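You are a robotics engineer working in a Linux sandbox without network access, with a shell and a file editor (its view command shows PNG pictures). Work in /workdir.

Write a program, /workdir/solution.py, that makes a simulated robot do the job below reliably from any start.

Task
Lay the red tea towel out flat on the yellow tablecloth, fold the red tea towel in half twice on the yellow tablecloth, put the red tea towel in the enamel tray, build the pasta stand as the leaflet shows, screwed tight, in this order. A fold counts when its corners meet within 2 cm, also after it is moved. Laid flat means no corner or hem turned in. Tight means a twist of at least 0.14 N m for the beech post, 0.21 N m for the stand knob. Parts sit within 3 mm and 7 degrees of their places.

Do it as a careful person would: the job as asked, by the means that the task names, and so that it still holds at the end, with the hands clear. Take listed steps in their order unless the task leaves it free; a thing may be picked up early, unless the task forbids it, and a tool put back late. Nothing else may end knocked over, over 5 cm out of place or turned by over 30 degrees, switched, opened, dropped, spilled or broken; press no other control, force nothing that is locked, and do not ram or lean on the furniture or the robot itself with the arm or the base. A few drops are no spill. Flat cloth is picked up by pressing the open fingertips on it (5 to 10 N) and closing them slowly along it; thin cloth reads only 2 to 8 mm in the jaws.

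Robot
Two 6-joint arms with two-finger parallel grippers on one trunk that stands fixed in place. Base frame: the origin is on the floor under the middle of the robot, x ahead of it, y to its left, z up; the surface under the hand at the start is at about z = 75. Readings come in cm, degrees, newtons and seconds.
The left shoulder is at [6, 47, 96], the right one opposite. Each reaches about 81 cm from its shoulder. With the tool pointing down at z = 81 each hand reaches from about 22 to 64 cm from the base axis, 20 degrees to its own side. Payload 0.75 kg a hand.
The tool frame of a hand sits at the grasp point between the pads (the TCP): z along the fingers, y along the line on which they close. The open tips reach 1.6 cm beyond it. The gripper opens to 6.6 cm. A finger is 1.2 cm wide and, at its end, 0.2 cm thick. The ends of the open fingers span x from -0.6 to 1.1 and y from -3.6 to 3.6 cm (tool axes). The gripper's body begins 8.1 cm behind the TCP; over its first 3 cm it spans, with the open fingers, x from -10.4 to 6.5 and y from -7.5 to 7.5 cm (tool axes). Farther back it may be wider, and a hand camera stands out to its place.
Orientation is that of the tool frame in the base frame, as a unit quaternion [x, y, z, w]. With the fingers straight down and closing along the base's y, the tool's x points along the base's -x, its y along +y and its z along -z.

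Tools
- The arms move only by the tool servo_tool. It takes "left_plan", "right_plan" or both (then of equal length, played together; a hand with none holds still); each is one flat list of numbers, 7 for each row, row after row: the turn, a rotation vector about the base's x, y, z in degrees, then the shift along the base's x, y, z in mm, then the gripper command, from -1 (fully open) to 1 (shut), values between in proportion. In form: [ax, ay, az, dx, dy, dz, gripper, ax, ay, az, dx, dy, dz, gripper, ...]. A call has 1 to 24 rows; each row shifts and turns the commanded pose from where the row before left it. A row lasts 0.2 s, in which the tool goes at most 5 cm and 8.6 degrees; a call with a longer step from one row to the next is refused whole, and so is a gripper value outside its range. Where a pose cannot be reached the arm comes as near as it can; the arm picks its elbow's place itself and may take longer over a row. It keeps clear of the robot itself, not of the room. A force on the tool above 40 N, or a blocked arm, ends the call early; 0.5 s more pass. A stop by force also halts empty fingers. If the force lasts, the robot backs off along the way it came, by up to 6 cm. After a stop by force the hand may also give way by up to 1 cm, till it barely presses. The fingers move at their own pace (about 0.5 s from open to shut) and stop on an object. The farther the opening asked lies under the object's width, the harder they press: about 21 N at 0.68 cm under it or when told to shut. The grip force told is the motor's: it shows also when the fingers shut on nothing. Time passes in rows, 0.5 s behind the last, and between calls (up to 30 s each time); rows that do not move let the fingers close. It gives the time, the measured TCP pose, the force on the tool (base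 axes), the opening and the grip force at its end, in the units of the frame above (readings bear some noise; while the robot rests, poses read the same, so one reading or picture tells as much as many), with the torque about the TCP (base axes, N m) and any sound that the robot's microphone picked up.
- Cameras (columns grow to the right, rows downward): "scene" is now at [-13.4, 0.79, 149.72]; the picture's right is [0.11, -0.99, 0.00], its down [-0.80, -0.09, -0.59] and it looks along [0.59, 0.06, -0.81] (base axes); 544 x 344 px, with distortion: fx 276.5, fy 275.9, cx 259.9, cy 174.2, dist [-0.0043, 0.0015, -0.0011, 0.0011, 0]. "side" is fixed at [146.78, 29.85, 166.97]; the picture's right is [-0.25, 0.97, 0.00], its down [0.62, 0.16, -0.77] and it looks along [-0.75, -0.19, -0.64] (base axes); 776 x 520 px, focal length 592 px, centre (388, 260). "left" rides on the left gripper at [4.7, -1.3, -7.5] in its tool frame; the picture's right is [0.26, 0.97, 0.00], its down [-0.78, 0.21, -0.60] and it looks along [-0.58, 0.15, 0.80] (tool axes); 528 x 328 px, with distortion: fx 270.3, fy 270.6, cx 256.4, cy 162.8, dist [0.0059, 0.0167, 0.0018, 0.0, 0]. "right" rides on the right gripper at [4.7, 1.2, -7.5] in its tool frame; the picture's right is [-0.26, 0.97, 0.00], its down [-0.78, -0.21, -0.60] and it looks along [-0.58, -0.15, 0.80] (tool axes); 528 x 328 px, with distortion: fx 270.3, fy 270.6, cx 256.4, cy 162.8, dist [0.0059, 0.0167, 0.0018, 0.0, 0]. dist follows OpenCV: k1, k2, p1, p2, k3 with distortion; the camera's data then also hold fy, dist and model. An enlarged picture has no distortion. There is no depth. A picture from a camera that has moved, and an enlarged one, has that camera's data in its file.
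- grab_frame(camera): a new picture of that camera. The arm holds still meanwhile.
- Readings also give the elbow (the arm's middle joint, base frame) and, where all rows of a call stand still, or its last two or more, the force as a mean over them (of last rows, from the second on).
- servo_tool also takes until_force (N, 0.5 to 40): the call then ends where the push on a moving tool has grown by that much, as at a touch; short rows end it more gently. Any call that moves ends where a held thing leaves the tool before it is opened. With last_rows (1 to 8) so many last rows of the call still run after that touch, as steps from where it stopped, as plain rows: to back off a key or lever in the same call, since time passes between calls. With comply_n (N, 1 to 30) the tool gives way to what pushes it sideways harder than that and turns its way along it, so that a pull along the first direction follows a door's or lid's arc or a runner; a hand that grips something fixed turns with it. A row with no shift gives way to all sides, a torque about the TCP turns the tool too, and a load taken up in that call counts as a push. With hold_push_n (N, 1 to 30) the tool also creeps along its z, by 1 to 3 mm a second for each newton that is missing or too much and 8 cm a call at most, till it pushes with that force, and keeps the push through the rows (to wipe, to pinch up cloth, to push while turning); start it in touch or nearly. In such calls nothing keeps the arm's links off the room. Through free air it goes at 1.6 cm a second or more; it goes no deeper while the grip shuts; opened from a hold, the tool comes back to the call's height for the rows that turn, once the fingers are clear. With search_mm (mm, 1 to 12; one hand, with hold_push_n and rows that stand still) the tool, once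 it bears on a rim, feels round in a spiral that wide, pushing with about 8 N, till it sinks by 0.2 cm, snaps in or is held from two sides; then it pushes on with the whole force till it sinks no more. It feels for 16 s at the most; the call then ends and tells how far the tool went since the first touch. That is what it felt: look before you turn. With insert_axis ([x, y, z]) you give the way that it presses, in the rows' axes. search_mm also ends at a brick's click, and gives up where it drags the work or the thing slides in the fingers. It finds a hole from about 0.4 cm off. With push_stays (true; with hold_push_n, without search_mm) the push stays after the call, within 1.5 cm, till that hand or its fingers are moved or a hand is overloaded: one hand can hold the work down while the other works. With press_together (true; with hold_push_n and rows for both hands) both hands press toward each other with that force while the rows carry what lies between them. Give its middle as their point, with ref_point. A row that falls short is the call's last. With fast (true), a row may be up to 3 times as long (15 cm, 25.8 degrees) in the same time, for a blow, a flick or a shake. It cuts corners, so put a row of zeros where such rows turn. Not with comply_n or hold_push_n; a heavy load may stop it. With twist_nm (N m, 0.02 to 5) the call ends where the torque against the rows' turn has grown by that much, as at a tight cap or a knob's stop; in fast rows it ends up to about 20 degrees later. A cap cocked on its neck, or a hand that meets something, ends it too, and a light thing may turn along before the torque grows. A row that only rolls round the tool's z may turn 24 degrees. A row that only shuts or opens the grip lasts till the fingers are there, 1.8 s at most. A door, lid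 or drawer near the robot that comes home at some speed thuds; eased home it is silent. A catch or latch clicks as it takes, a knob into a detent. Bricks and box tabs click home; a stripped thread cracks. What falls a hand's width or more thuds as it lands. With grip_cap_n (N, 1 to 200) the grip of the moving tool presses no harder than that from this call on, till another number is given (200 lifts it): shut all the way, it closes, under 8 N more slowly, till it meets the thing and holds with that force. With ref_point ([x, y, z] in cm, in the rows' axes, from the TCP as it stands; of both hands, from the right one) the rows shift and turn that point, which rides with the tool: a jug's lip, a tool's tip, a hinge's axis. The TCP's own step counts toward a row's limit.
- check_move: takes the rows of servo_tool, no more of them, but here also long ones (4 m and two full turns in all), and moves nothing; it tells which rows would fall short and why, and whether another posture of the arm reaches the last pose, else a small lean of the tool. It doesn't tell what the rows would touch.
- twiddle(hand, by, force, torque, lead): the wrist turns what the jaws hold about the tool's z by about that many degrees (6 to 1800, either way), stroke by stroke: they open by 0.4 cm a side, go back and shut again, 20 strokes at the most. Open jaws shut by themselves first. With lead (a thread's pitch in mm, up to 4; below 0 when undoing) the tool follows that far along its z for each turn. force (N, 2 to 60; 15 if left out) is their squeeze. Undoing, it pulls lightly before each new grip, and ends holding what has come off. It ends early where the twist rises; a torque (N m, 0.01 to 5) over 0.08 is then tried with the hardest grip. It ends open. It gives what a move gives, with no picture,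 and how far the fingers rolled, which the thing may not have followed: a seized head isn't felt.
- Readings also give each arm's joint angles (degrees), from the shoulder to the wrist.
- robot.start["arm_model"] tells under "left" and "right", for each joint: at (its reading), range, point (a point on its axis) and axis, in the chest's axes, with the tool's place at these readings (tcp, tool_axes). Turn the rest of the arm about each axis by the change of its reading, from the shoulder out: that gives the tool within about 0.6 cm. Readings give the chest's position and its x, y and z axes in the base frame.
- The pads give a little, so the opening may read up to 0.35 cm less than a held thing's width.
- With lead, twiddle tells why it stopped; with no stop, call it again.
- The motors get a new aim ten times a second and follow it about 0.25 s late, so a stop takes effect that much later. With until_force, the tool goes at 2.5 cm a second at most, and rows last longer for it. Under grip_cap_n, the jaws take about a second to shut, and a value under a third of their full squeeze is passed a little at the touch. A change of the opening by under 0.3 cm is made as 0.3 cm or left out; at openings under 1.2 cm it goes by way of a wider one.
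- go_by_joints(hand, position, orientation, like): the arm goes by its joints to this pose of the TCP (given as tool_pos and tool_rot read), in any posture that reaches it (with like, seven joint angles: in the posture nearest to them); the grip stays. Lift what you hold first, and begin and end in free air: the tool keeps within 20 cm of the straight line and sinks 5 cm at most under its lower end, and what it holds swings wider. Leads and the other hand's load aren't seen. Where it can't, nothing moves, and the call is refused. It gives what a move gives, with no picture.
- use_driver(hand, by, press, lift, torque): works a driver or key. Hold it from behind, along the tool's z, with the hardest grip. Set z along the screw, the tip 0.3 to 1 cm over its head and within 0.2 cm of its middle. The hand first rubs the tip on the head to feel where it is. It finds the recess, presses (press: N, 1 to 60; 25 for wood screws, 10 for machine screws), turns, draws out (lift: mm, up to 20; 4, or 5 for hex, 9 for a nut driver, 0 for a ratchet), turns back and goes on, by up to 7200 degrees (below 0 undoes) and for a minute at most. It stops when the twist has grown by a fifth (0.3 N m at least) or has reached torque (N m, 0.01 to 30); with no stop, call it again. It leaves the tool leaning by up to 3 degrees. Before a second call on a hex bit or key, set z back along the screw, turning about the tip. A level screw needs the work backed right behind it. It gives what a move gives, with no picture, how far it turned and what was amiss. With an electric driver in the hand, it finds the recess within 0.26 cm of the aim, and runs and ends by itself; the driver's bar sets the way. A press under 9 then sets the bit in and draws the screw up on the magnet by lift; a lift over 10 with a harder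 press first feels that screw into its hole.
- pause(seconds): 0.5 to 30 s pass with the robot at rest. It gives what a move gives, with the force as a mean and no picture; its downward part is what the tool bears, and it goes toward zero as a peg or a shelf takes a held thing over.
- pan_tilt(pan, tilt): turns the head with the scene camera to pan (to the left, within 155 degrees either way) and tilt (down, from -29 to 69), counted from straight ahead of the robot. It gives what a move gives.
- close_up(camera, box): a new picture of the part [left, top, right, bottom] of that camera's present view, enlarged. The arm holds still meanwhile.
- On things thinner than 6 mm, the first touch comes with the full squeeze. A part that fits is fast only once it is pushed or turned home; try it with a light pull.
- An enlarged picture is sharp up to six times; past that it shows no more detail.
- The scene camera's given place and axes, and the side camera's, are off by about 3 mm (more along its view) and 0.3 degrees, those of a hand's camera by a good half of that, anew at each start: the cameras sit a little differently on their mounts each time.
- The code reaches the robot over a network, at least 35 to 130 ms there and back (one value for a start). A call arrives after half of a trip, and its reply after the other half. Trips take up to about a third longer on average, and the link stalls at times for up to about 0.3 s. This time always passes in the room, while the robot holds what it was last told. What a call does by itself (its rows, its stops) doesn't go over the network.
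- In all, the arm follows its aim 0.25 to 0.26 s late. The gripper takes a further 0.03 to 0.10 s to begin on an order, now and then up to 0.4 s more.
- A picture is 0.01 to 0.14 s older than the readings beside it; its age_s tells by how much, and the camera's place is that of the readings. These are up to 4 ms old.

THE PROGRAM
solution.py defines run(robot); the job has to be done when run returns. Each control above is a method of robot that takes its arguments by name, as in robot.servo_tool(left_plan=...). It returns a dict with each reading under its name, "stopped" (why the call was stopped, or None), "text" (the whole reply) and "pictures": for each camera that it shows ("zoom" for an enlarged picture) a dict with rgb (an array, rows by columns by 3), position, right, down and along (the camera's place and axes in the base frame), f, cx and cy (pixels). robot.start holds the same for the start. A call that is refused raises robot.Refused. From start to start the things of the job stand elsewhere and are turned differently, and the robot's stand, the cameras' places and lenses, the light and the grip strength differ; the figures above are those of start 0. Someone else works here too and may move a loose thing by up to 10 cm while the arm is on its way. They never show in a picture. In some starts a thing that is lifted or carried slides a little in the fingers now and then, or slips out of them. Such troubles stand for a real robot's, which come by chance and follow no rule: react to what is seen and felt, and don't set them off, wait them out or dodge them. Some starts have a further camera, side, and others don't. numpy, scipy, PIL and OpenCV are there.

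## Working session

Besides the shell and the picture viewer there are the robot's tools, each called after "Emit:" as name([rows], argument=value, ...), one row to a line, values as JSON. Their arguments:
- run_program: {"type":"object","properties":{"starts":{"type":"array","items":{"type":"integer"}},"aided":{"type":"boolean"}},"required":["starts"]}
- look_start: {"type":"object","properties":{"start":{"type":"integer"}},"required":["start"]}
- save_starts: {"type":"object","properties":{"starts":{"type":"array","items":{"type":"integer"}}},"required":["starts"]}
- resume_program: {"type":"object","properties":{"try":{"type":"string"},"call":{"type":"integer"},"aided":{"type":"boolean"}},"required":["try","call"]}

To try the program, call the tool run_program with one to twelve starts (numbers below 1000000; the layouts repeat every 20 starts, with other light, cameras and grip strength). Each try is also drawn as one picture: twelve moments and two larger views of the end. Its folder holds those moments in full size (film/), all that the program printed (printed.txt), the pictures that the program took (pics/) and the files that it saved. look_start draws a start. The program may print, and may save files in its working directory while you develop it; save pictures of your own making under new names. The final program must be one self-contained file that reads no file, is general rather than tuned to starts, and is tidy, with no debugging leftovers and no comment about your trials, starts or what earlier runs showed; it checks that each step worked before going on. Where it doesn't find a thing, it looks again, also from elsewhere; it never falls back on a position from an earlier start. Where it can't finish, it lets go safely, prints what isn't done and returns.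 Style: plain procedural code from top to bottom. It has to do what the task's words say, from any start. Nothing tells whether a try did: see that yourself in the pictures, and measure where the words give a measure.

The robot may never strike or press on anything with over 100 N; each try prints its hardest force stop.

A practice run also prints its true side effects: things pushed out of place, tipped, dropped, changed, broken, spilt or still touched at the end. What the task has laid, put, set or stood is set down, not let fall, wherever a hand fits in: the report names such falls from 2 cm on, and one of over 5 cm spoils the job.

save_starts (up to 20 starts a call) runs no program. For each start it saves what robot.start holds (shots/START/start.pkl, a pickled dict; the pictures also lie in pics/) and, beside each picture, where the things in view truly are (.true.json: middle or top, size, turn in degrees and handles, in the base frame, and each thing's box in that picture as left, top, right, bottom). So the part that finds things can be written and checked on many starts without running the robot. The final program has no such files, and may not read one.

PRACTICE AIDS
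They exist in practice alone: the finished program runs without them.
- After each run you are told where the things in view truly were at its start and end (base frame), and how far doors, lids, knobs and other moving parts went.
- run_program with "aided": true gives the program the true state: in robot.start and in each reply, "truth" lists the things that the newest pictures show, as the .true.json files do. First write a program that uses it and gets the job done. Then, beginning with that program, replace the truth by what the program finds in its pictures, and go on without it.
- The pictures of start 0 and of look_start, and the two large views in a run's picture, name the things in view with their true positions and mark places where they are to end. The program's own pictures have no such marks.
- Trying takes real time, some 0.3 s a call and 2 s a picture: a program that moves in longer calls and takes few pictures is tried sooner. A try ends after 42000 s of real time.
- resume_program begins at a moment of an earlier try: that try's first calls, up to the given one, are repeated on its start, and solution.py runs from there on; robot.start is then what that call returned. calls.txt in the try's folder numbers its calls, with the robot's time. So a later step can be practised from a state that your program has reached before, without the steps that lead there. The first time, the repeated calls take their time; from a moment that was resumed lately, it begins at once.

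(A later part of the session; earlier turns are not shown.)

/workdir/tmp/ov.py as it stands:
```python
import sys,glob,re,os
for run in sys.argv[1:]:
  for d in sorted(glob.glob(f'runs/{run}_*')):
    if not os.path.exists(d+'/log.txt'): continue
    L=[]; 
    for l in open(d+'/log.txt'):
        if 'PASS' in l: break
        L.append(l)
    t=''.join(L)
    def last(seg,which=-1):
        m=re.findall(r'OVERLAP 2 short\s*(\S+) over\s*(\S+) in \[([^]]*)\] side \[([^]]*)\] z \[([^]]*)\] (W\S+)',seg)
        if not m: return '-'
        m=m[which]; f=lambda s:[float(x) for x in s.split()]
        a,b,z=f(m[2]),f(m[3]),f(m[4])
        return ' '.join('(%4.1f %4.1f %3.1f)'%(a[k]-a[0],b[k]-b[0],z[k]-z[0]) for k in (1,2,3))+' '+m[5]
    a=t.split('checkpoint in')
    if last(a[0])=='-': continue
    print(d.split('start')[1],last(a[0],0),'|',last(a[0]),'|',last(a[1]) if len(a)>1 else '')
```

Emit:
run_program(starts=[200,201,202,203,204,205,206,207,210,211,218,238], aided=true)

```text
start 200: the program ran to its end; ended at 1284 s after 830 calls; force stops 0; side effects: none; picture: runs/155_start200/film.png
truly, at the start (base frame, cm): red tea towel middle [46.5, 27.3, 76.0], its own corners [[29.7, 34.5, 75.1], [28.4, 21.3, 75.1], [63.8, 21.8, 75.1], [61.5, 36.3, 75.1]], 51% lying open; yellow tablecloth top [58.6, 16.1, 75.0], turned -90.0 degrees; towel tray top [39.6, 48.6, 75.4], turned -75.0 degrees; marble foot middle [50.1, 3.1, 77.6], turned -90.0 degrees; walnut hub middle [34.6, 5.1, 77.0], turned -90.0 degrees; brass washer middle [49.1, -12.9, 76.9], turned -90.0 degrees; drying rod middle [36.1, -2.4, 77.1], turned -90.0 degrees; drying rod middle [36.1, -6.2, 77.1], turned -90.0 degrees; drying rod middle [36.1, -10.0, 77.1], turned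 -90.0 degrees; drying rod middle [36.1, -13.8, 77.1], turned -90.0 degrees; drying rod middle [36.1, -17.6, 77.1], turned -90.0 degrees; drying rod middle [36.1, -21.4, 77.1], turned -90.0 degrees; drying rod middle [36.1, -25.3, 77.1], turned -90.0 degrees; drying rod middle [36.1, -29.0, 77.1], turned -90.0 degrees; beech post middle [55.6, -17.8, 77.7], turned 0.0 degrees; stand knob middle [49.1, -20.9, 77.4], turned -90.0 degrees
truly, at the end (base frame, cm): red tea towel middle [30.2, 25.0, 75.8], its own corners [[24.9, 37.6, 75.6], [24.1, 31.7, 75.1], [25.0, 32.2, 75.3], [22.1, 31.7, 75.1]], 29% lying open; yellow tablecloth top [58.6, 16.1, 75.0], turned -90.0 degrees; towel tray top [39.5, 48.1, 75.4], turned -75.0 degrees; marble foot middle [44.7, 18.0, 76.7], turned 95.0 degrees; walnut hub middle [44.6, 18.0, 98.3], turned -122.0 degrees; brass washer middle [44.6, 18.0, 99.6], turned -129.0 degrees; drying rod middle [39.0, 8.0, 77.1], turned -27.0 degrees; drying rod middle [36.1, -6.1, 77.1], turned -90.0 degrees; drying rod middle [36.1, -9.9, 77.1], turned -90.0 degrees; drying rod middle [36.1, -13.7, 77.1], turned -90.0 degrees; drying rod middle [36.1, -17.5, 77.1], turned -90.0 degrees; drying rod middle [36.1, -21.3, 77.1], turned -90.0 degrees; drying rod middle [36.1, -25.1, 77.1], turned -90.0 degrees; drying rod middle [36.1, -28.9, 77.1], turned -90.0 degrees; beech post middle [44.7, 18.0, 89.1], turned -42.0 degrees; stand knob middle [44.7, 18.0, 101.3], turned 114.0 degrees
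Trying again: the tray did not come along.
Trying again: the towel does not lie flat.
Trying again: the towel is not folded evenly.
Trying again: the towel is not folded evenly.
Trying again: the hub is not where it was.
Trying again: a rod does not go into the hub.
Trying again: a rod does not go into the hub.
Trying again: a rod does not go into the hub.
Trying again: a rod does not go into the hub.
Trying again: a rod does not go into the hub.
Gave up building the pasta stand, because a rod does not go into the hub.
Not done: building the pasta stand.

start 201: the program ran to its end; ended at 1604 s after 1118 calls; force stops 15, the hardest at 53 N; side effects: none; picture: runs/155_start201/film.png
truly, at the start (base frame, cm): red tea towel middle [44.4, 25.1, 75.9], its own corners [[26.8, 29.2, 75.1], [27.8, 15.8, 75.1], [62.3, 22.8, 75.1], [57.6, 36.5, 75.1]], 52% lying open; yellow tablecloth top [58.6, 16.1, 75.0], turned -90.0 degrees; towel tray top [38.9, 52.2, 75.4], turned -88.0 degrees; marble foot middle [50.1, 3.1, 77.6], turned -90.0 degrees; walnut hub middle [34.6, 5.1, 77.0], turned -90.0 degrees; brass washer middle [49.1, -12.9, 76.9], turned -90.0 degrees; drying rod middle [36.1, -2.4, 77.1], turned -90.0 degrees; drying rod middle [36.1, -6.2, 77.1], turned -90.0 degrees; drying rod middle [36.1, -10.0, 77.1], turned -90.0 degrees; drying rod middle [36.1, -13.8, 77.1], turned -90.0 degrees; drying rod middle [36.1, -17.6, 77.1], turned -90.0 degrees; drying rod middle [36.1, -21.4, 77.1], turned -90.0 degrees; drying rod middle [36.1, -25.2, 77.1], turned -90.0 degrees; drying rod middle [36.1, -29.0, 77.1], turned -90.0 degrees; beech post middle [55.6, -17.8, 77.7], turned 0.0 degrees; stand knob middle [49.1, -20.9,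 77.4], turned -90.0 degrees
truly, at the end (base frame, cm): red tea towel middle [38.2, 52.9, 75.9], its own corners [[49.1, 57.1, 76.0], [47.9, 58.4, 75.5], [47.4, 58.0, 75.7], [47.4, 58.9, 75.7]], 28% lying open; yellow tablecloth top [58.6, 16.1, 75.0], turned -90.0 degrees; towel tray top [39.0, 52.0, 75.4], turned -88.0 degrees; marble foot middle [42.2, 20.3, 76.7], turned 105.0 degrees; walnut hub middle [42.2, 20.2, 98.3], turned 155.0 degrees; brass washer middle [42.2, 20.2, 99.6], turned -173.0 degrees; drying rod middle [39.3, 28.3, 98.1], turned -160.0 degrees; drying rod middle [50.3, 23.1, 98.1], turned 110.0 degrees; drying rod middle [45.1, 12.2, 98.1], turned 20.0 degrees; drying rod middle [34.1, 17.3, 98.1], turned -70.0 degrees; drying rod middle [34.3, 23.8, 98.1], turned -114.0 degrees; drying rod middle [45.9, 28.0, 98.1], turned 155.0 degrees; drying rod middle [49.9, 16.5, 98.1], turned 65.0 degrees; drying rod middle [38.5, 12.5, 98.1], turned -25.0 degrees; beech post middle [42.2, 20.3, 89.1], turned -27.0 degrees; stand knob middle [42.2, 20.3, 101.4], turned 71.0 degrees
Trying again: the towel's corners do not stand out over the table's side.
Trying again: the towel's corners do not stand out over the table's side.
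Trying again: the hub is not where it was.
Trying again: the fingers miss the washer.
Trying again: a rod does not go into the hub.
The folded towel is in the tray and the pasta stand is built.

start 202: the program ran to its end; ended at 1674 s after 1163 calls; force stops 0; side effects: none; picture: runs/155_start202/film.png
truly, at the start (base frame, cm): red tea towel middle [39.4, 23.3, 76.2], its own corners [[22.1, 29.7, 75.1], [22.0, 16.5, 75.1], [56.8, 18.7, 75.1], [54.0, 33.0, 75.1]], 48% lying open; yellow tablecloth top [58.6, 16.1, 75.0], turned -90.0 degrees; towel tray top [41.1, 51.1, 75.4], turned -90.0 degrees; marble foot middle [50.1, 3.1, 77.6], turned -90.0 degrees; walnut hub middle [34.6, 5.1, 77.0], turned -90.0 degrees; brass washer middle [49.1, -12.9, 76.9], turned -90.0 degrees; drying rod middle [36.1, -2.4, 77.1], turned -90.0 degrees; drying rod middle [36.1, -6.2, 77.1], turned -90.0 degrees; drying rod middle [36.1, -10.0, 77.1], turned -90.0 degrees; drying rod middle [36.1, -13.8, 77.1], turned -90.0 degrees; drying rod middle [36.1, -17.6, 77.1], turned -90.0 degrees; drying rod middle [36.1, -21.4, 77.1], turned -90.0 degrees; drying rod middle [36.1, -25.2, 77.1], turned -90.0 degrees; drying rod middle [36.1, -29.0, 77.1], turned -90.0 degrees; beech post middle [55.6, -17.8, 77.7], turned 0.0 degrees; stand knob middle [49.1, -20.9, 77.4], turned -90.0 degrees
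truly, at the end (base frame, cm): red tea towel middle [39.7, 53.0, 75.8], its own corners [[48.7, 58.8, 76.0], [48.9, 59.8, 75.5], [48.5, 59.6, 75.7], [48.1, 60.0, 75.7]], 27% lying open; yellow tablecloth top [58.6, 16.1, 75.0], turned -90.0 degrees; towel tray top [41.1, 50.9, 75.4], turned -90.0 degrees; marble foot middle [41.7, 20.3, 76.7], turned 176.0 degrees; walnut hub middle [41.7, 20.3, 98.3], turned -151.0 degrees; brass washer middle [41.7, 20.3, 99.6], turned -117.0 degrees; drying rod middle [33.4, 22.7, 98.0], turned -106.0 degrees; drying rod middle [44.0, 28.6, 98.0], turned 165.0 degrees; drying rod middle [50.0, 18.0, 98.0], turned 75.0 degrees; drying rod middle [39.2, 12.0, 98.0], turned -16.0 degrees; drying rod middle [34.1, 16.1, 98.0], turned -60.0 degrees; drying rod middle [37.4, 28.1, 98.0], turned -151.0 degrees; drying rod middle [49.2, 24.6, 98.0], turned 120.0 degrees; drying rod middle [49.7, 3.0, 76.4], turned -42.0 degrees; beech post middle [41.7, 20.3, 89.1], turned 30.0 degrees; stand knob middle [41.7, 20.3, 101.4], turned 136.0 degrees
Trying again: a hand did not get hold of the towel.
Trying again: a rod does not go into the hub.
Trying again: a rod does not go into the hub.
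Trying again: a rod does not go into the hub.
Trying again: a rod does not go into the hub.
Trying again: a rod has slipped in the fingers.
Trying again: a rod lies out of reach.
Gave up building the pasta stand, because a rod lies out of reach.
Not done: building the pasta stand.

start 203: the program ran to its end; ended at 1206 s after 803 calls; force stops 0; side effects: none; picture: runs/155_start203/film.png
truly, at the start (base frame, cm): red tea towel middle [46.3, 26.5, 75.9], its own corners [[29.9, 33.9, 75.1], [28.1, 20.8, 75.1], [63.4, 20.1, 75.1], [61.7, 34.9, 75.1]], 51% lying open; yellow tablecloth top [58.6, 16.1, 75.0], turned -90.0 degrees; towel tray top [41.3, 52.3, 75.4], turned -93.0 degrees; marble foot middle [50.1, 3.1, 77.6], turned -90.0 degrees; walnut hub middle [34.6, 5.1, 77.0], turned -90.0 degrees; brass washer middle [49.1, -12.9, 76.9], turned -90.0 degrees; drying rod middle [36.1, -2.4, 77.1], turned -90.0 degrees; drying rod middle [36.1, -6.2, 77.1], turned -90.0 degrees; drying rod middle [36.1, -10.0, 77.1], turned -90.0 degrees; drying rod middle [36.1, -13.8, 77.1], turned -90.0 degrees; drying rod middle [36.1, -17.6, 77.1], turned -90.0 degrees; drying rod middle [36.1, -21.4, 77.1], turned -90.0 degrees; drying rod middle [36.1, -25.2, 77.1], turned -90.0 degrees; drying rod middle [36.1, -29.0, 77.1], turned -90.0 degrees; beech post middle [55.6, -17.8, 77.7], turned 0.0 degrees; stand knob middle [49.1, -20.9, 77.4], turned -90.0 degrees
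truly, at the end (base frame, cm): red tea towel middle [39.1, 55.0, 75.9], its own corners [[49.5, 60.7, 76.4], [48.2, 61.0, 76.7], [47.5, 60.8, 76.7], [47.8, 60.9, 77.0]], 27% lying open; yellow tablecloth top [58.6, 16.1, 75.0], turned -90.0 degrees; towel tray top [41.0, 52.1, 75.4], turned -94.0 degrees; marble foot middle [43.4, 20.7, 76.7], turned 165.0 degrees; walnut hub middle [43.4, 20.7, 98.3], turned -155.0 degrees; brass washer middle [43.4, 20.7, 99.6], turned -103.0 degrees; drying rod middle [35.9, -2.1, 77.1], turned -89.0 degrees; drying rod middle [35.9, -5.9, 77.1], turned -89.0 degrees; drying rod middle [36.0, -9.7, 77.1], turned -89.0 degrees; drying rod middle [36.0, -13.5, 77.1], turned -89.0 degrees; drying rod middle [36.1, -17.3, 77.1], turned -89.0 degrees; drying rod middle [36.1, -21.1, 77.1], turned -89.0 degrees; drying rod middle [36.1, -24.8, 77.1], turned -89.0 degrees; drying rod middle [36.2, -28.7, 77.1], turned -89.0 degrees; beech post middle [43.4, 20.7, 89.1], turned 17.0 degrees; stand knob middle [43.4, 20.7, 101.3], turned 114.0 degrees
Trying again: the fingers miss the rod.
Trying again: the fingers miss the rod.
Trying again: the fingers miss the rod.
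Trying again: the fingers miss the rod.
Trying again: the fingers miss the rod.
Gave up building the pasta stand, because the fingers miss the rod.
Not done: building the pasta stand.

start 204: the program ran to its end; ended at 1778 s after 1188 calls; force stops 0; side effects: none; picture: runs/155_start204/film.png
truly, at the start (base frame, cm): red tea towel middle [41.8, 24.1, 75.9], its own corners [[25.4, 31.3, 75.1], [23.8, 18.0, 75.1], [59.0, 18.5, 75.1], [56.8, 32.9, 75.1]], 52% lying open; yellow tablecloth top [58.6, 16.1, 75.0], turned -90.0 degrees; towel tray top [40.9, 46.1, 75.4], turned -87.0 degrees; marble foot middle [50.1, 3.1, 77.6], turned -90.0 degrees; walnut hub middle [34.6, 5.1, 77.0], turned -90.0 degrees; brass washer middle [49.1, -12.9, 76.9], turned -90.0 degrees; drying rod middle [36.1, -2.4, 77.1], turned -90.0 degrees; drying rod middle [36.1, -6.2, 77.1], turned -90.0 degrees; drying rod middle [36.1, -10.0, 77.1], turned -90.0 degrees; drying rod middle [36.1, -13.8, 77.1], turned -90.0 degrees; drying rod middle [36.1, -17.6, 77.1], turned -90.0 degrees; drying rod middle [36.1, -21.4, 77.1], turned -90.0 degrees; drying rod middle [36.1, -25.2, 77.1], turned -90.0 degrees; drying rod middle [36.1, -29.0, 77.1], turned -90.0 degrees; beech post middle [55.6, -17.8, 77.7], turned 0.0 degrees; stand knob middle [49.1, -20.9, 77.4], turned -90.0 degrees
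truly, at the end (base frame, cm): red tea towel middle [32.3, 72.2, 75.1], its own corners [[35.5, 80.8, 70.7], [36.3, 78.9, 70.2], [36.1, 80.1, 70.5], [34.7, 80.8, 70.7]], 26% lying open; yellow tablecloth top [58.6, 16.1, 75.0], turned -90.0 degrees; towel tray top [41.1, 45.9, 75.4], turned -86.0 degrees; marble foot middle [41.9, 19.6, 76.7], turned 56.0 degrees; walnut hub middle [41.9, 19.6, 98.3], turned 152.0 degrees; brass washer middle [41.8, 19.6, 99.6], turned -167.0 degrees; drying rod middle [39.5, 27.9, 98.1], turned -164.0 degrees; drying rod middle [50.2, 22.0, 98.1], turned 106.0 degrees; drying rod middle [37.9, 12.0, 98.1], turned -28.0 degrees; drying rod middle [44.4, 11.4, 98.1], turned 17.0 degrees; drying rod middle [33.7, 17.0, 98.1], turned -72.0 degrees; drying rod middle [34.4, 23.8, 98.1], turned -119.0 degrees; drying rod middle [45.9, 27.2, 98.1], turned 153.0 degrees; drying rod middle [49.3, 15.4, 98.1], turned 61.0 degrees; beech post middle [41.9, 19.6, 89.1], turned -98.0 degrees; stand knob middle [41.9, 19.6, 101.3], turned 59.0 degrees
Trying again: the towel does not lie flat.
Trying again: the towel's corners do not stand out over the table's side.
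Trying again: the towel's corners do not stand out over the table's side.
Trying again: an arm was stopped on its way.
Trying again: a rod does not go into the hub.
The folded towel is in the tray and the pasta stand is built.

start 205: the program ran to its end; ended at 1040 s after 732 calls; force stops 0; side effects: none; picture: runs/155_start205/film.png
truly, at the start (base frame, cm): red tea towel middle [47.1, 25.1, 76.2], its own corners [[30.8, 33.2, 75.1], [29.1, 20.2, 75.1], [63.6, 18.9, 75.1], [62.8, 33.1, 75.1]], 48% lying open; yellow tablecloth top [58.6, 16.1, 75.0], turned -90.0 degrees; towel tray top [40.5, 48.4, 75.4], turned -86.0 degrees; marble foot middle [50.1, 3.1, 77.6], turned -90.0 degrees; walnut hub middle [34.6, 5.1, 77.0], turned -90.0 degrees; brass washer middle [49.1, -12.9, 76.9], turned -90.0 degrees; drying rod middle [36.1, -2.4, 77.1], turned -90.0 degrees; drying rod middle [36.1, -6.2, 77.1], turned -90.0 degrees; drying rod middle [36.1, -10.0, 77.1], turned -90.0 degrees; drying rod middle [36.1, -13.8, 77.1], turned -90.0 degrees; drying rod middle [36.1, -17.6, 77.1], turned -90.0 degrees; drying rod middle [36.1, -21.4, 77.1], turned -90.0 degrees; drying rod middle [36.1, -25.2, 77.1], turned -90.0 degrees; drying rod middle [36.1, -29.0, 77.1], turned -90.0 degrees; beech post middle [55.6, -17.8, 77.7], turned 0.0 degrees; stand knob middle [49.1, -20.9, 77.4], turned -90.0 degrees
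truly, at the end (base frame, cm): red tea towel middle [34.4, 73.0, 75.0], its own corners [[36.9, 80.9, 69.2], [36.8, 78.0, 68.1], [36.7, 79.1, 68.8], [35.6, 79.7, 69.1]], 25% lying open; yellow tablecloth top [58.6, 16.1, 75.0], turned -90.0 degrees; towel tray top [40.2, 48.2, 75.4], turned -87.0 degrees; marble foot middle [41.6, 21.1, 76.7], turned -75.0 degrees; walnut hub middle [41.6, 21.2, 98.3], turned -51.0 degrees; brass washer middle [44.3, -14.6, 77.2], turned 43.0 degrees; drying rod middle [35.3, -1.6, 77.1], turned -89.0 degrees; drying rod middle [35.4, -5.4, 77.1], turned -89.0 degrees; drying rod middle [35.4, -9.2, 77.1], turned -89.0 degrees; drying rod middle [35.5, -13.0, 77.1], turned -89.0 degrees; drying rod middle [35.6, -16.8, 77.1], turned -89.0 degrees; drying rod middle [35.7, -20.6, 77.1], turned -89.0 degrees; drying rod middle [35.8, -24.4, 77.1], turned -89.0 degrees; drying rod middle [35.8, -28.2, 77.1], turned -89.0 degrees; beech post middle [41.6, 21.1, 89.1], turned 91.0 degrees; stand knob middle [48.7, -20.0, 77.4], turned -89.0 degrees
Trying again: the towel does not lie flat.
Trying again: the towel's corners do not stand out over the table's side.
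Trying again: the hand did not get hold of the towel's corners.
Trying again: the foot has slipped.
Trying again: an arm was stopped on its way.
Trying again: the fingers miss the washer.
Trying again: the washer is not found.
Gave up building the pasta stand, because the washer is not found.
Not done: building the pasta stand.

start 206: the program ran to its end; ended at 1781 s after 1216 calls; force stops 0; side effects: none; picture: runs/155_start206/film.png
truly, at the start (base frame, cm): red tea towel middle [46.7, 21.2, 75.9], its own corners [[29.3, 26.4, 75.1], [29.5, 12.9, 75.1], [64.4, 17.7, 75.1], [60.4, 31.8, 75.1]], 51% lying open; yellow tablecloth top [58.6, 11.1, 75.0], turned -90.0 degrees; towel tray top [41.5, 43.1, 75.4], turned -89.0 degrees; marble foot middle [50.1, -1.9, 77.6], turned -90.0 degrees; walnut hub middle [34.6, 0.1, 77.0], turned -90.0 degrees; brass washer middle [49.1, -17.9, 76.9], turned -90.0 degrees; drying rod middle [36.1, -7.4, 77.1], turned -90.0 degrees; drying rod middle [36.1, -11.2, 77.1], turned -90.0 degrees; drying rod middle [36.1, -15.0, 77.1], turned -90.0 degrees; drying rod middle [36.1, -18.8, 77.1], turned -90.0 degrees; drying rod middle [36.1, -22.6, 77.1], turned -90.0 degrees; drying rod middle [36.1, -26.4, 77.1], turned -90.0 degrees; drying rod middle [36.1, -30.2, 77.1], turned -90.0 degrees; drying rod middle [36.1, -34.0, 77.1], turned -90.0 degrees; beech post middle [55.6, -22.8, 77.7], turned 0.0 degrees; stand knob middle [49.1, -25.9, 77.4], turned -90.0 degrees
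truly, at the end (base frame, cm): red tea towel middle [40.8, 47.7, 75.9], its own corners [[50.1, 54.7, 75.8], [48.6, 54.6, 75.5], [49.2, 54.1, 75.7], [48.2, 54.3, 77.3]], 26% lying open; yellow tablecloth top [58.6, 11.1, 75.0], turned -90.0 degrees; towel tray top [41.3, 44.7, 75.4], turned -84.0 degrees; marble foot middle [41.6, 19.9, 76.7], turned 151.0 degrees; walnut hub middle [41.7, 19.9, 98.3], turned -163.0 degrees; brass washer middle [41.6, 19.9, 99.6], turned -118.0 degrees; drying rod middle [39.2, 28.1, 98.1], turned -163.0 degrees; drying rod middle [49.9, 22.4, 98.1], turned 107.0 degrees; drying rod middle [44.3, 11.8, 98.1], turned 19.0 degrees; drying rod middle [33.4, 17.6, 98.1], turned -74.0 degrees; drying rod middle [34.2, 24.1, 98.1], turned -119.0 degrees; drying rod middle [45.7, 27.5, 98.1], turned 152.0 degrees; drying rod middle [49.2, 15.8, 98.1], turned 61.0 degrees; drying rod middle [37.6, 12.4, 98.1], turned -28.0 degrees; beech post middle [41.6, 19.9, 89.1], turned 10.0 degrees; stand knob middle [41.6, 19.9, 101.3], turned 123.0 degrees
Trying again: the towel does not lie flat.
Trying again: the towel does not lie flat.
Trying again: the towel does not lie flat.
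The folded towel is in the tray and the pasta stand is built.

start 207: the program ran to its end; ended at 1752 s after 1162 calls; force stops 0; side effects: none; picture: runs/155_start207/film.png
truly, at the start (base frame, cm): red tea towel middle [41.6, 25.1, 76.1], its own corners [[24.3, 31.3, 75.1], [24.4, 18.0, 75.1], [59.0, 20.9, 75.1], [56.0, 35.0, 75.1]], 49% lying open; yellow tablecloth top [58.6, 16.1, 75.0], turned -90.0 degrees; towel tray top [40.8, 50.9, 75.4], turned -93.0 degrees; marble foot middle [50.1, 3.1, 77.6], turned -90.0 degrees; walnut hub middle [34.6, 5.1, 77.0], turned -90.0 degrees; brass washer middle [49.1, -12.9, 76.9], turned -90.0 degrees; drying rod middle [36.1, -2.4, 77.1], turned -90.0 degrees; drying rod middle [36.1, -6.2, 77.1], turned -90.0 degrees; drying rod middle [36.1, -10.0, 77.1], turned -90.0 degrees; drying rod middle [36.1, -13.8, 77.1], turned -90.0 degrees; drying rod middle [36.1, -17.6, 77.1], turned -90.0 degrees; drying rod middle [36.1, -21.4, 77.1], turned -90.0 degrees; drying rod middle [36.1, -25.2, 77.1], turned -90.0 degrees; drying rod middle [36.1, -29.0, 77.1], turned -90.0 degrees; beech post middle [55.6, -17.8, 77.7], turned 0.0 degrees; stand knob middle [49.1, -20.9, 77.4], turned -90.0 degrees
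truly, at the end (base frame, cm): red tea towel middle [39.0, 51.8, 76.3], its own corners [[48.9, 57.0, 75.7], [47.5, 49.6, 75.5], [49.5, 55.4, 75.5], [50.0, 58.7, 75.5]], 30% lying open; yellow tablecloth top [58.6, 16.1, 75.0], turned -90.0 degrees; towel tray top [40.6, 50.6, 75.4], turned -94.0 degrees; marble foot middle [41.5, 19.4, 76.7], turned -45.0 degrees; walnut hub middle [41.5, 19.3, 98.3], turned 15.0 degrees; brass washer middle [41.5, 19.4, 99.6], turned 53.0 degrees; drying rod middle [49.8, 21.5, 98.1], turned 105.0 degrees; drying rod middle [43.9, 11.1, 98.1], turned 17.0 degrees; drying rod middle [33.3, 16.9, 98.1], turned -73.0 degrees; drying rod middle [39.4, 27.6, 98.1], turned -166.0 degrees; drying rod middle [45.7, 26.8, 98.1], turned 151.0 degrees; drying rod middle [48.9, 15.0, 98.1], turned 60.0 degrees; drying rod middle [31.4, -28.8, 76.4], turned -116.0 degrees; drying rod middle [36.4, -30.0, 77.3], turned -91.0 degrees; beech post middle [41.5, 19.4, 89.1], turned 158.0 degrees; stand knob middle [41.5, 19.4, 101.3], turned -65.0 degrees
Trying again: the hub is not where it was.
Trying again: a rod does not go into the hub.
Trying again: an arm was stopped on its way.
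Trying again: the fingers miss the rod.
Trying again: a rod lies out of reach.
Trying again: a rod lies out of reach.
Trying again: a rod lies out of reach.
Gave up building the pasta stand, because a rod lies out of reach.
Not done: building the pasta stand.

start 210: the program ran to its end; ended at 724 s after 425 calls; force stops 0; side effects: none; picture: runs/155_start210/film.png
truly, at the start (base frame, cm): red tea towel middle [44.8, 18.8, 75.9], its own corners [[28.4, 26.0, 75.1], [26.4, 12.9, 75.1], [62.0, 13.3, 75.1], [59.8, 27.6, 75.1]], 52% lying open; yellow tablecloth top [58.6, 11.1, 75.0], turned -90.0 degrees; towel tray top [41.8, 47.4, 75.4], turned -86.0 degrees; marble foot middle [50.1, -1.9, 77.6], turned -90.0 degrees; walnut hub middle [34.6, 0.1, 77.0], turned -90.0 degrees; brass washer middle [49.1, -17.9, 76.9], turned -90.0 degrees; drying rod middle [36.1, -7.4, 77.1], turned -90.0 degrees; drying rod middle [36.1, -11.2, 77.1], turned -90.0 degrees; drying rod middle [36.1, -15.0, 77.1], turned -90.0 degrees; drying rod middle [36.1, -18.8, 77.1], turned -90.0 degrees; drying rod middle [36.1, -22.6, 77.1], turned -90.0 degrees; drying rod middle [36.1, -26.4, 77.1], turned -90.0 degrees; drying rod middle [36.1, -30.2, 77.1], turned -90.0 degrees; drying rod middle [36.1, -34.0, 77.1], turned -90.0 degrees; beech post middle [55.6, -22.8, 77.7], turned 0.0 degrees; stand knob middle [49.1, -25.9, 77.4], turned -90.0 degrees
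truly, at the end (base frame, cm): red tea towel middle [32.8, 18.1, 75.5], its own corners [[26.6, 27.9, 75.4], [26.4, 26.7, 75.1], [26.7, 26.4, 75.3], [23.5, 25.4, 75.1]], 29% lying open; yellow tablecloth top [58.6, 11.1, 75.0], turned -90.0 degrees; towel tray top [43.0, 47.0, 75.4], turned -85.0 degrees; marble foot middle [50.1, -1.9, 77.6], turned -90.0 degrees; walnut hub middle [34.6, 0.1, 77.0], turned -90.0 degrees; brass washer middle [49.1, -17.9, 76.9], turned -90.0 degrees; drying rod middle [36.1, -7.4, 77.1], turned -90.0 degrees; drying rod middle [36.1, -11.2, 77.1], turned -90.0 degrees; drying rod middle [36.1, -15.0, 77.1], turned -90.0 degrees; drying rod middle [36.1, -18.8, 77.1], turned -90.0 degrees; drying rod middle [36.1, -22.6, 77.1], turned -90.0 degrees; drying rod middle [36.1, -26.4, 77.1], turned -90.0 degrees; drying rod middle [36.1, -30.2, 77.1], turned -90.0 degrees; drying rod middle [36.1, -34.0, 77.1], turned -90.0 degrees; beech post middle [55.6, -22.8, 77.7], turned 0.0 degrees; stand knob middle [49.1, -25.9, 77.4], turned -90.0 degrees
Trying again: the towel does not lie flat.
Trying again: the towel does not lie flat.
Trying again: the towel's edge is not to be seen.
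Trying again: the towel's edge is not to be seen.
Gave up building the pasta stand, because there is no room to build where both hands reach.
Not done: building the pasta stand.

start 211: the program ran to its end; ended at 1477 s after 1012 calls; force stops 0; side effects: none; picture: runs/155_start211/film.png
truly, at the start (base frame, cm): red tea towel middle [43.0, 24.6, 76.1], its own corners [[25.3, 29.0, 75.1], [26.4, 16.0, 75.1], [60.8, 22.0, 75.1], [56.5, 35.7, 75.1]], 48% lying open; yellow tablecloth top [58.6, 16.1, 75.0], turned -90.0 degrees; towel tray top [41.4, 50.8, 75.4], turned -88.0 degrees; marble foot middle [50.1, 3.1, 77.6], turned -90.0 degrees; walnut hub middle [32.1, 5.6, 77.0], turned 169.0 degrees; brass washer middle [49.1, -12.9, 76.9], turned -90.0 degrees; drying rod middle [36.1, -2.4, 77.1], turned -90.0 degrees; drying rod middle [36.1, -6.2, 77.1], turned -90.0 degrees; drying rod middle [36.1, -10.0, 77.1], turned -90.0 degrees; drying rod middle [36.1, -13.8, 77.1], turned -90.0 degrees; drying rod middle [36.1, -17.7, 77.1], turned -90.0 degrees; drying rod middle [36.1, -21.4, 77.1], turned -90.0 degrees; drying rod middle [36.1, -25.2, 77.1], turned -90.0 degrees; drying rod middle [36.1, -29.1, 77.1], turned -90.0 degrees; beech post middle [55.6, -17.8, 77.7], turned 0.0 degrees; stand knob middle [49.1, -20.9, 77.4], turned -90.0 degrees
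truly, at the end (base frame, cm): red tea towel middle [39.0, 52.9, 76.1], its own corners [[48.9, 58.8, 76.8], [48.2, 58.9, 75.5], [47.7, 58.7, 75.7], [47.5, 59.9, 75.6]], 26% lying open; yellow tablecloth top [58.6, 16.1, 75.0], turned -90.0 degrees; towel tray top [41.2, 50.9, 75.4], turned -88.0 degrees; marble foot middle [42.0, 20.6, 76.7], turned 113.0 degrees; walnut hub middle [42.0, 20.6, 98.3], turned 60.0 degrees; brass washer middle [42.0, 20.6, 99.6], turned -171.0 degrees; drying rod middle [39.9, 28.9, 98.1], turned -165.0 degrees; drying rod middle [50.3, 22.8, 98.1], turned 105.0 degrees; drying rod middle [44.3, 12.3, 98.1], turned 15.0 degrees; drying rod middle [33.8, 18.4, 98.1], turned -75.0 degrees; drying rod middle [34.6, 24.8, 98.1], turned -119.0 degrees; drying rod middle [46.3, 28.0, 98.1], turned 150.0 degrees; drying rod middle [49.5, 16.4, 98.1], turned 61.0 degrees; drying rod middle [37.8, 13.2, 98.1], turned -29.0 degrees; beech post middle [42.0, 20.6, 89.1], turned -38.0 degrees; stand knob middle [42.0, 20.6, 101.4], turned 72.0 degrees
Trying again: a rod does not go into the hub.
The folded towel is in the tray and the pasta stand is built.

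start 218: the program ran to its end; ended at 1585 s after 1058 calls; force stops 0; side effects: pasta towel on the floor; picture: runs/155_start218/film.png
truly, at the start (base frame, cm): red tea towel middle [46.9, 29.4, 75.9], its own corners [[29.8, 34.6, 75.1], [29.6, 21.4, 75.1], [64.5, 25.8, 75.1], [61.0, 39.8, 75.1]], 52% lying open; yellow tablecloth top [58.6, 21.1, 75.0], turned -90.0 degrees; towel tray top [41.7, 56.5, 75.4], turned -95.0 degrees; marble foot middle [50.1, 8.1, 77.6], turned -90.0 degrees; walnut hub middle [34.6, 10.1, 77.0], turned -90.0 degrees; brass washer middle [49.1, -7.9, 76.9], turned -90.0 degrees; drying rod middle [36.1, 2.6, 77.1], turned -90.0 degrees; drying rod middle [36.1, -1.2, 77.1], turned -90.0 degrees; drying rod middle [36.1, -5.0, 77.1], turned -90.0 degrees; drying rod middle [36.1, -8.8, 77.1], turned -90.0 degrees; drying rod middle [36.1, -12.6, 77.1], turned -90.0 degrees; drying rod middle [36.1, -16.4, 77.1], turned -90.0 degrees; drying rod middle [36.1, -20.2, 77.1], turned -90.0 degrees; drying rod middle [36.1, -24.0, 77.1], turned -90.0 degrees; beech post middle [55.6, -12.8, 77.7], turned 0.0 degrees; stand knob middle [49.1, -15.9, 77.4], turned -90.0 degrees
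truly, at the end (base frame, cm): red tea towel middle [18.3, 26.9, 1.7], its own corners [[9.3, 31.7, 0.7], [30.4, 32.9, 1.8], [19.1, 21.4, 0.1], [13.9, 21.9, 0.4]], 25% lying open; yellow tablecloth top [58.6, 21.1, 75.0], turned -90.0 degrees; towel tray top [41.7, 56.3, 75.4], turned -95.0 degrees; marble foot middle [41.4, 20.7, 76.7], turned 110.0 degrees; walnut hub middle [41.4, 20.7, 98.3], turned 152.0 degrees; brass washer middle [41.4, 20.7, 99.6], turned -167.0 degrees; drying rod middle [37.3, 13.1, 98.1], turned -28.0 degrees; drying rod middle [38.6, 28.9, 98.1], turned -161.0 degrees; drying rod middle [49.5, 23.4, 98.1], turned 109.0 degrees; drying rod middle [43.7, 12.5, 98.1], turned 16.0 degrees; drying rod middle [33.1, 18.3, 98.1], turned -74.0 degrees; drying rod middle [33.9, 24.9, 98.1], turned -119.0 degrees; drying rod middle [45.2, 28.4, 98.1], turned 154.0 degrees; drying rod middle [48.9, 16.6, 98.1], turned 62.0 degrees; beech post middle [41.4, 20.7, 89.1], turned -40.0 degrees; stand knob middle [41.4, 20.7, 101.4], turned 57.0 degrees
Trying again: the towel does not lie flat.
Trying again: the towel does not lie flat.
Trying again: the right arm does not reach [39.0, 15.0, 77.0].
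Trying again: the towel is not to be seen.
Trying again: the towel is not to be seen.
Trying again: the towel is not to be seen.
Trying again: the fingers miss the rod.
Trying again: a rod does not go into the hub.
CRASH time limit

start 238: the program ran to its end; ended at 706 s after 406 calls; force stops 0; side effects: none; picture: runs/155_start238/film.png
truly, at the start (base frame, cm): red tea towel middle [46.9, 29.4, 75.9], its own corners [[29.9, 34.6, 75.1], [29.6, 21.4, 75.1], [64.5, 25.8, 75.1], [61.0, 39.7, 75.1]], 52% lying open; yellow tablecloth top [58.6, 21.1, 75.0], turned -90.0 degrees; towel tray top [41.8, 56.5, 75.4], turned -95.0 degrees; marble foot middle [50.1, 8.1, 77.6], turned -90.0 degrees; walnut hub middle [34.6, 10.1, 77.0], turned -90.0 degrees; brass washer middle [49.1, -7.9, 76.9], turned -90.0 degrees; drying rod middle [36.1, 2.6, 77.1], turned -90.0 degrees; drying rod middle [36.1, -1.2, 77.1], turned -90.0 degrees; drying rod middle [36.1, -5.0, 77.1], turned -90.0 degrees; drying rod middle [36.1, -8.8, 77.1], turned -90.0 degrees; drying rod middle [36.1, -12.6, 77.1], turned -90.0 degrees; drying rod middle [36.1, -16.4, 77.1], turned -90.0 degrees; drying rod middle [36.1, -20.2, 77.1], turned -90.0 degrees; drying rod middle [36.1, -24.0, 77.1], turned -90.0 degrees; beech post middle [55.6, -12.8, 77.7], turned 0.0 degrees; stand knob middle [49.1, -15.9, 77.4], turned -90.0 degrees
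truly, at the end (base frame, cm): red tea towel middle [35.0, 24.0, 75.7], its own corners [[45.5, 25.6, 75.1], [30.6, 34.6, 75.3], [31.1, 34.5, 75.4], [26.2, 31.5, 75.3]], 28% lying open; yellow tablecloth top [58.6, 21.1, 75.0], turned -90.0 degrees; towel tray top [41.3, 56.5, 75.4], turned -94.0 degrees; marble foot middle [49.9, 3.9, 77.6], turned -89.0 degrees; walnut hub middle [37.3, 5.3, 77.0], turned -90.0 degrees; brass washer middle [49.1, -12.1, 76.9], turned -89.0 degrees; drying rod middle [36.0, -1.9, 77.1], turned -89.0 degrees; drying rod middle [36.0, -5.7, 77.1], turned -89.0 degrees; drying rod middle [36.1, -9.5, 77.1], turned -89.0 degrees; drying rod middle [36.1, -13.3, 77.1], turned -89.0 degrees; drying rod middle [36.2, -17.1, 77.1], turned -89.0 degrees; drying rod middle [36.2, -20.9, 77.1], turned -89.0 degrees; drying rod middle [36.3, -24.7, 77.1], turned -89.0 degrees; drying rod middle [36.3, -28.5, 77.1], turned -89.0 degrees; beech post middle [55.6, -16.9, 77.7], turned 1.0 degrees; stand knob middle [49.2, -20.1, 77.4], turned -89.0 degrees
Trying again: the towel does not lie flat.
Trying again: the towel does not lie flat.
Gave up building the pasta stand, because there is no room to build where both hands reach.
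Not done: building the pasta stand.
```

```bash
cd /workdir; python3 sm.py 155 | sed 's/ E[0-9].*//' | cut -c1-520; python3 tmp/ov.py 155
```

```text
200 [59 the tray did not come along] A stop#116 FLAT#139 o0.28/0.84 s0.17,0.51 s0.28,0.76 s-0.66,-0.75 s0.,0.26 FOLD1#207 (-0.1,-0.3)W0.6 (-0.1,-0.3)W0.6 (0.2,0.1)W0.7 (0.2,0.2)W0.6 EVEN1#242 o0.5/0.57 s-0.05,1.32 s0.04,0.69 s0.06,0.38 FOLD2#301 (1.8,0.4)W3.1 stop#313 (1.7,0.5)W2.6 (1.7,0.9)W2.7 (1.5,0.9)W2.8 (0.2,0.0)W6.7 EVEN2#379 [385 the towel is not folded evenly] [390 the towel is not folded evenly] [395 PASS failed the towel is not folded evenly]
201 FLAT#103 o0.68/0.74 s0.35,0.81 s0.28,0.61 s0.2,0.02 FOLD1#177 (-0.0,-0.1)W0.5 (-0.1,-0.2)W0.5 (0.2,-0.0)W1.7 (0.2,0.2)W0.9 EVEN1#212 o0.28/1.06 s1.01,0.6 s0.58,0.41 s0.47,0.25 FOLD2#270 (0.6,0.2)W2.3 (0.3,0.1)W2.2 EVEN2#295 stop#336 stop#337 stop#338 stop#346 stop#347 stop#348 [349 the towel's corners do not stand out ove] stop#358 stop#359 stop#360 stop#368 stop#369 stop#370 stop#378 stop#379 stop#380 [399 the towel's corners do not stand out ove] C2.9 H2.8 I2.4 IN#432 (1.3,0.4)W2.3 (1.2,0.2)W2.5
202 FLAT#122 o0.27/0.61 s-0.22,0.37 FOLD1#187 (0.0,0.1)W0.9 (0.0,0.1)W0.9 (0.0,-0.5)W0.8 (-0.0,-0.4)W0.8 EVEN1#222 [255 a hand did not get hold of the towel] o0.76/0.76 s1.04,0.73 s0.33,0.25 FOLD2#313 (0.9,0.4)W1.6 (0.5,0.1)W1.1 EVEN2#336 C1.1 H1.1 I1.3 IN#371 (1.1,-0.4)W1.4 (1.0,-0.2)W1.4
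203 FLAT#101 o0.25/0.22 s0.43,0.39 FOLD1#156 (0.1,-0.4)W0.6 (0.1,-0.5)W0.6 (0.2,-0.0)W1.4 (0.1,-0.1)W0.7 EVEN1#191 o1.12/0.97 s0.92,0.5 s0.43,0.36 FOLD2#246 (1.0,0.4)W2.1 (0.4,0.0)W1.8 EVEN2#271 C2.1 H2.2 I2.1 IN#306 (0.7,-0.7)W2.0 (0.7,-0.6)W2.0
204 A FLAT#149 o0.68/0.7 s-0.13,0.85 s0.04,0.78 s-0.78,-0.29 s-1.08,-0.31 s-0.98,0.56 FOLD1#222 (0.2,0.2)W1.0 (0.0,0.0)W0.7 (0.1,-0.2)W1.2 (0.1,-0.2)W1.1 EVEN1#266 o0.65/0.88 s0.97,0.62 s0.51,0.42 s0.5,0.23 FOLD2#327 (0.4,0.2)W1.8 (0.4,0.2)W1.8 EVEN2#342 [394 the towel's corners do not stand out ove] [444 the towel's corners do not stand out ove] [491 PASS failed the towel's corners do not stand out over the table's side]
205 A FLAT#133 o0.66/0.74 s-0.05,0.85 s0.11,0.57 s-0.17,0.29 FOLD1#188 (0.1,-0.5)W0.9 (0.1,-0.5)W0.9 (0.3,-0.3)W1.4 (0.4,-0.2)W1.3 EVEN1#232 o1.1/0.77 s1.2,0.41 s0.51,0.1 FOLD2#290 (0.2,-0.1)W2.1 (0.2,-0.1)W2.1 EVEN2#305 [358 the towel's corners do not stand out ove] [381 the hand did not get hold of the towel's] [431 PASS failed the towel's corners do not stand out over the table's side]
206 A stop#117 A A FLAT#237 o0.74/0.65 s-0.6,0.26 FOLD1#285 (0.3,-0.4)W0.9 (0.2,-0.4)W0.9 (0.4,-0.3)W1.3 (0.5,0.3)W0.9 EVEN1#330 o0.38/0.43 s0.77,1.53 s0.04,0.74 s0.,0. FOLD2#399 (2.5,1.2)W3.2 (1.5,1.0)W2.8 (1.3,0.7)W2.4 (1.3,1.1)W2.6 (1.5,1.5)W2.9 NO EVEN2#477 C3.4 H3.6 I2.4 IN#523 (1.5,1.1)W2.4 (0.4,-0.1)W2.5
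207 FLAT#105 o0.68/0.65 s0.5,1. s0.09,1.08 s-1.65,-0.36 s-1.43,-0.01 s-1.3,0.6 FOLD1#177 (3.0,0.5)W2.6 (2.7,0.8)W3.3 (2.7,0.9)W3.5 (2.6,0.9)W3.5 (2.5,0.8)W3.6 NO (0.1,-0.4)W1.7 (0.0,-0.0)W1.7 EVEN1#282 o1.04/0.5 s0.81,4.8 s-0.08,2.91 s-0.33,2.01 s-0.27,1.84 s-0.19,1.61 FOLD2#347 (3.0,1.3)W5.0 (2.0,1.7)W4.6 (1.4,1.3)W4.7 (1.1,1.3)W4.7 (1.2,1.3)W4.8 NO EVEN2#424 C4.7 H4.0 I9.4 IN#459 (1.5,-0.8)W9.4 (1.3,1.1)W9.4 NO
210 A A FLAT#165 o0.62/0.68 s-0.07,0.91 s0.05,1.04 s0.14,0.48 FOLD1#222 (-0.2,-0.3)W0.5 (-0.2,-0.4)W0.5 (0.2,-1.6)W1.6 (0.2,-0.2)W1.4 EVEN1#268 o0.51/0.7 s0.69,0.3 s0.72,0.28 s0.31,0.25 FOLD2#326 (8.6,7.6)W4.4 [352 the towel's edge is not to be seen] (5.2,5.7)W3.5 stop#369 [379 the towel's edge is not to be seen] (5.2,5.5)W3.8 [406 PASS failed the towel's edge is not to be seen]
211 FLAT#103 o0.77/0.23 s0.91,0.74 s0.55,1.03 s0.13,0.12 FOLD1#174 (-0.0,-0.1)W0.5 (-0.0,-0.1)W0.5 (-0.0,-0.2)W0.2 (-0.0,-0.2)W0.2 EVEN1#209 o1.03/0.36 s1.51,0.62 s0.62,0.33 s0.,0. FOLD2#270 (0.4,0.2)W1.8 (0.4,0.2)W1.8 EVEN2#285 C3.8 H3.8 I4.1 IN#320 (0.8,0.3)W4.1 (0.9,0.4)W2.1
218 stop#98 A A FLAT#203 o0.61/0.72 s0.43,0.99 s0.09,0.9 s-0.63,-2.8 s0.42,0.75 s0.15,1.13 FOLD1#290 (0.0,-0.2)W0.8 (0.0,-0.2)W0.8 (0.6,-0.5)W1.6 (0.6,-0.3)W1.5 EVEN1#325 o0.84/0.72 s0.32,0.67 s0.16,0.47 [378 the right arm does not reach [39.0, 15.0] [380 the towel is not to be seen] [381 the towel is not to be seen] [382 the towel is not to be seen] [383 PASS failed the towel is not to be seen]
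238 A A FLAT#209 o0.65/0.22 s0.31,0.5 s0.16,0.68 s-0.16,0. FOLD1#274 (0.0,0.1)W0.5 (-0.0,0.1)W0.5 (0.1,-0.0)W0.8 (0.1,-0.0)W0.8 EVEN1#320 o0.47/0.47 s-0.33,3.52 s-0.36,0.89 s-1.14,-0.2 s-1.42,3.02 s-2.04,1.79 FOLD2#386 [388 PASS failed the towel is not folded evenly]
200 ( 1.2 -0.2 0.0) (-0.6  0.9 0.8) ( 1.7 -1.1 0.1) W3.1 | ( 0.8 -0.7 0.1) (-2.0  0.0 0.1) ( 0.4 -6.2 0.1) W6.7 | 
201 ( 0.1  0.3 0.2) (-1.7  0.8 0.0) (-0.3 -0.4 1.4) W2.3 | ( 0.0  0.3 0.2) (-1.7  0.8 0.1) (-0.5 -0.2 1.7) W2.2 | ( 0.5  0.4 0.2) (-0.3  0.6 0.2) ( 1.0 -1.4 0.5) W2.5
202 ( 0.2  0.3 0.2) (-0.5  0.6 0.7) ( 0.7 -0.4 0.9) W1.6 | ( 0.2  0.2 0.2) (-0.4  0.1 0.3) ( 0.3 -0.5 0.7) W1.1 | ( 0.2  0.4 0.2) (-0.2  0.9 0.2) ( 1.0  0.2 0.5) W1.4
203 ( 0.2  0.6 0.2) (-0.3  0.5 0.4) ( 0.7 -1.0 1.5) W2.1 | ( 0.1  0.5 0.2) (-0.4  0.4 0.3) ( 0.1 -0.7 1.5) W1.8 | ( 0.2  0.7 0.0) ( 0.1  0.4 0.3) ( 0.2 -1.3 -0.3) W2.0
204 (-0.1  0.2 0.0) (-1.2  1.1 0.7) (-0.3 -0.1 1.5) W1.8 | (-0.1  0.2 0.1) (-1.2  1.1 0.8) (-0.6 -0.1 1.3) W1.8 | 
205 ( 0.2  0.3 0.1) (-1.0  1.9 0.0) (-0.1  0.4 1.2) W2.1 | ( 0.2  0.3 0.1) (-1.0  1.9 0.0) (-0.1  0.4 1.2) W2.1 | 
206 ( 1.1 -0.2 0.3) (-0.1  1.3 2.0) ( 2.0 -1.0 1.1) W3.2 | ( 0.7 -0.6 0.2) (-1.1  1.3 1.4) (-0.5 -0.8 0.8) W2.9 | ( 0.5 -0.6 0.2) ( 0.3  0.4 1.8) (-0.1 -1.5 0.3) W2.5
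207 ( 2.6 -4.2 0.0) (-1.1 -4.1 0.3) ( 2.7 -4.0 0.2) W5.0 | ( 2.1 -4.4 0.0) (-1.4 -4.4 0.0) ( 0.4 -3.7 0.2) W4.8 | (-6.0 -1.5 0.0) (-9.3 -1.7 0.0) (-7.5 -0.8 0.2) W9.4
210 ( 0.1  0.4 0.2) (-3.0  0.6 0.4) ( 1.0 -1.3 0.2) W4.4 | ( 0.2  0.4 0.2) (-3.1  0.3 0.2) ( 0.4 -1.1 0.2) W3.8 | 
211 (-0.1  0.0 0.2) (-1.7  0.6 0.3) (-1.1 -0.5 0.5) W1.8 | (-0.1  0.0 0.2) (-1.7  0.6 0.3) (-1.1 -0.5 0.5) W1.8 | ( 0.2  0.5 0.2) (-1.0  0.7 0.1) ( 0.2 -0.7 1.3) W2.1
```

```bash
cd /workdir && H=14 python3 tmp/pk.py 155 'checkpoint fold2@-2,checkpoint fold2@-1,checkpoint fold2@1' 200 201 202 203 204 205 && cp tmp/m.png tmp/a.png && H=14 python3 tmp/pk.py 155 'checkpoint fold2@-1,checkpoint fold2@1' 206 207 210 211 238 218 && python3 -c "
import cv2,numpy as np
cv2.imwrite('tmp/m.png',np.vstack([cv2.imread('tmp/a.png')[267:],cv2.imread('tmp/m.png')]))"
```

```text
(no output)
```

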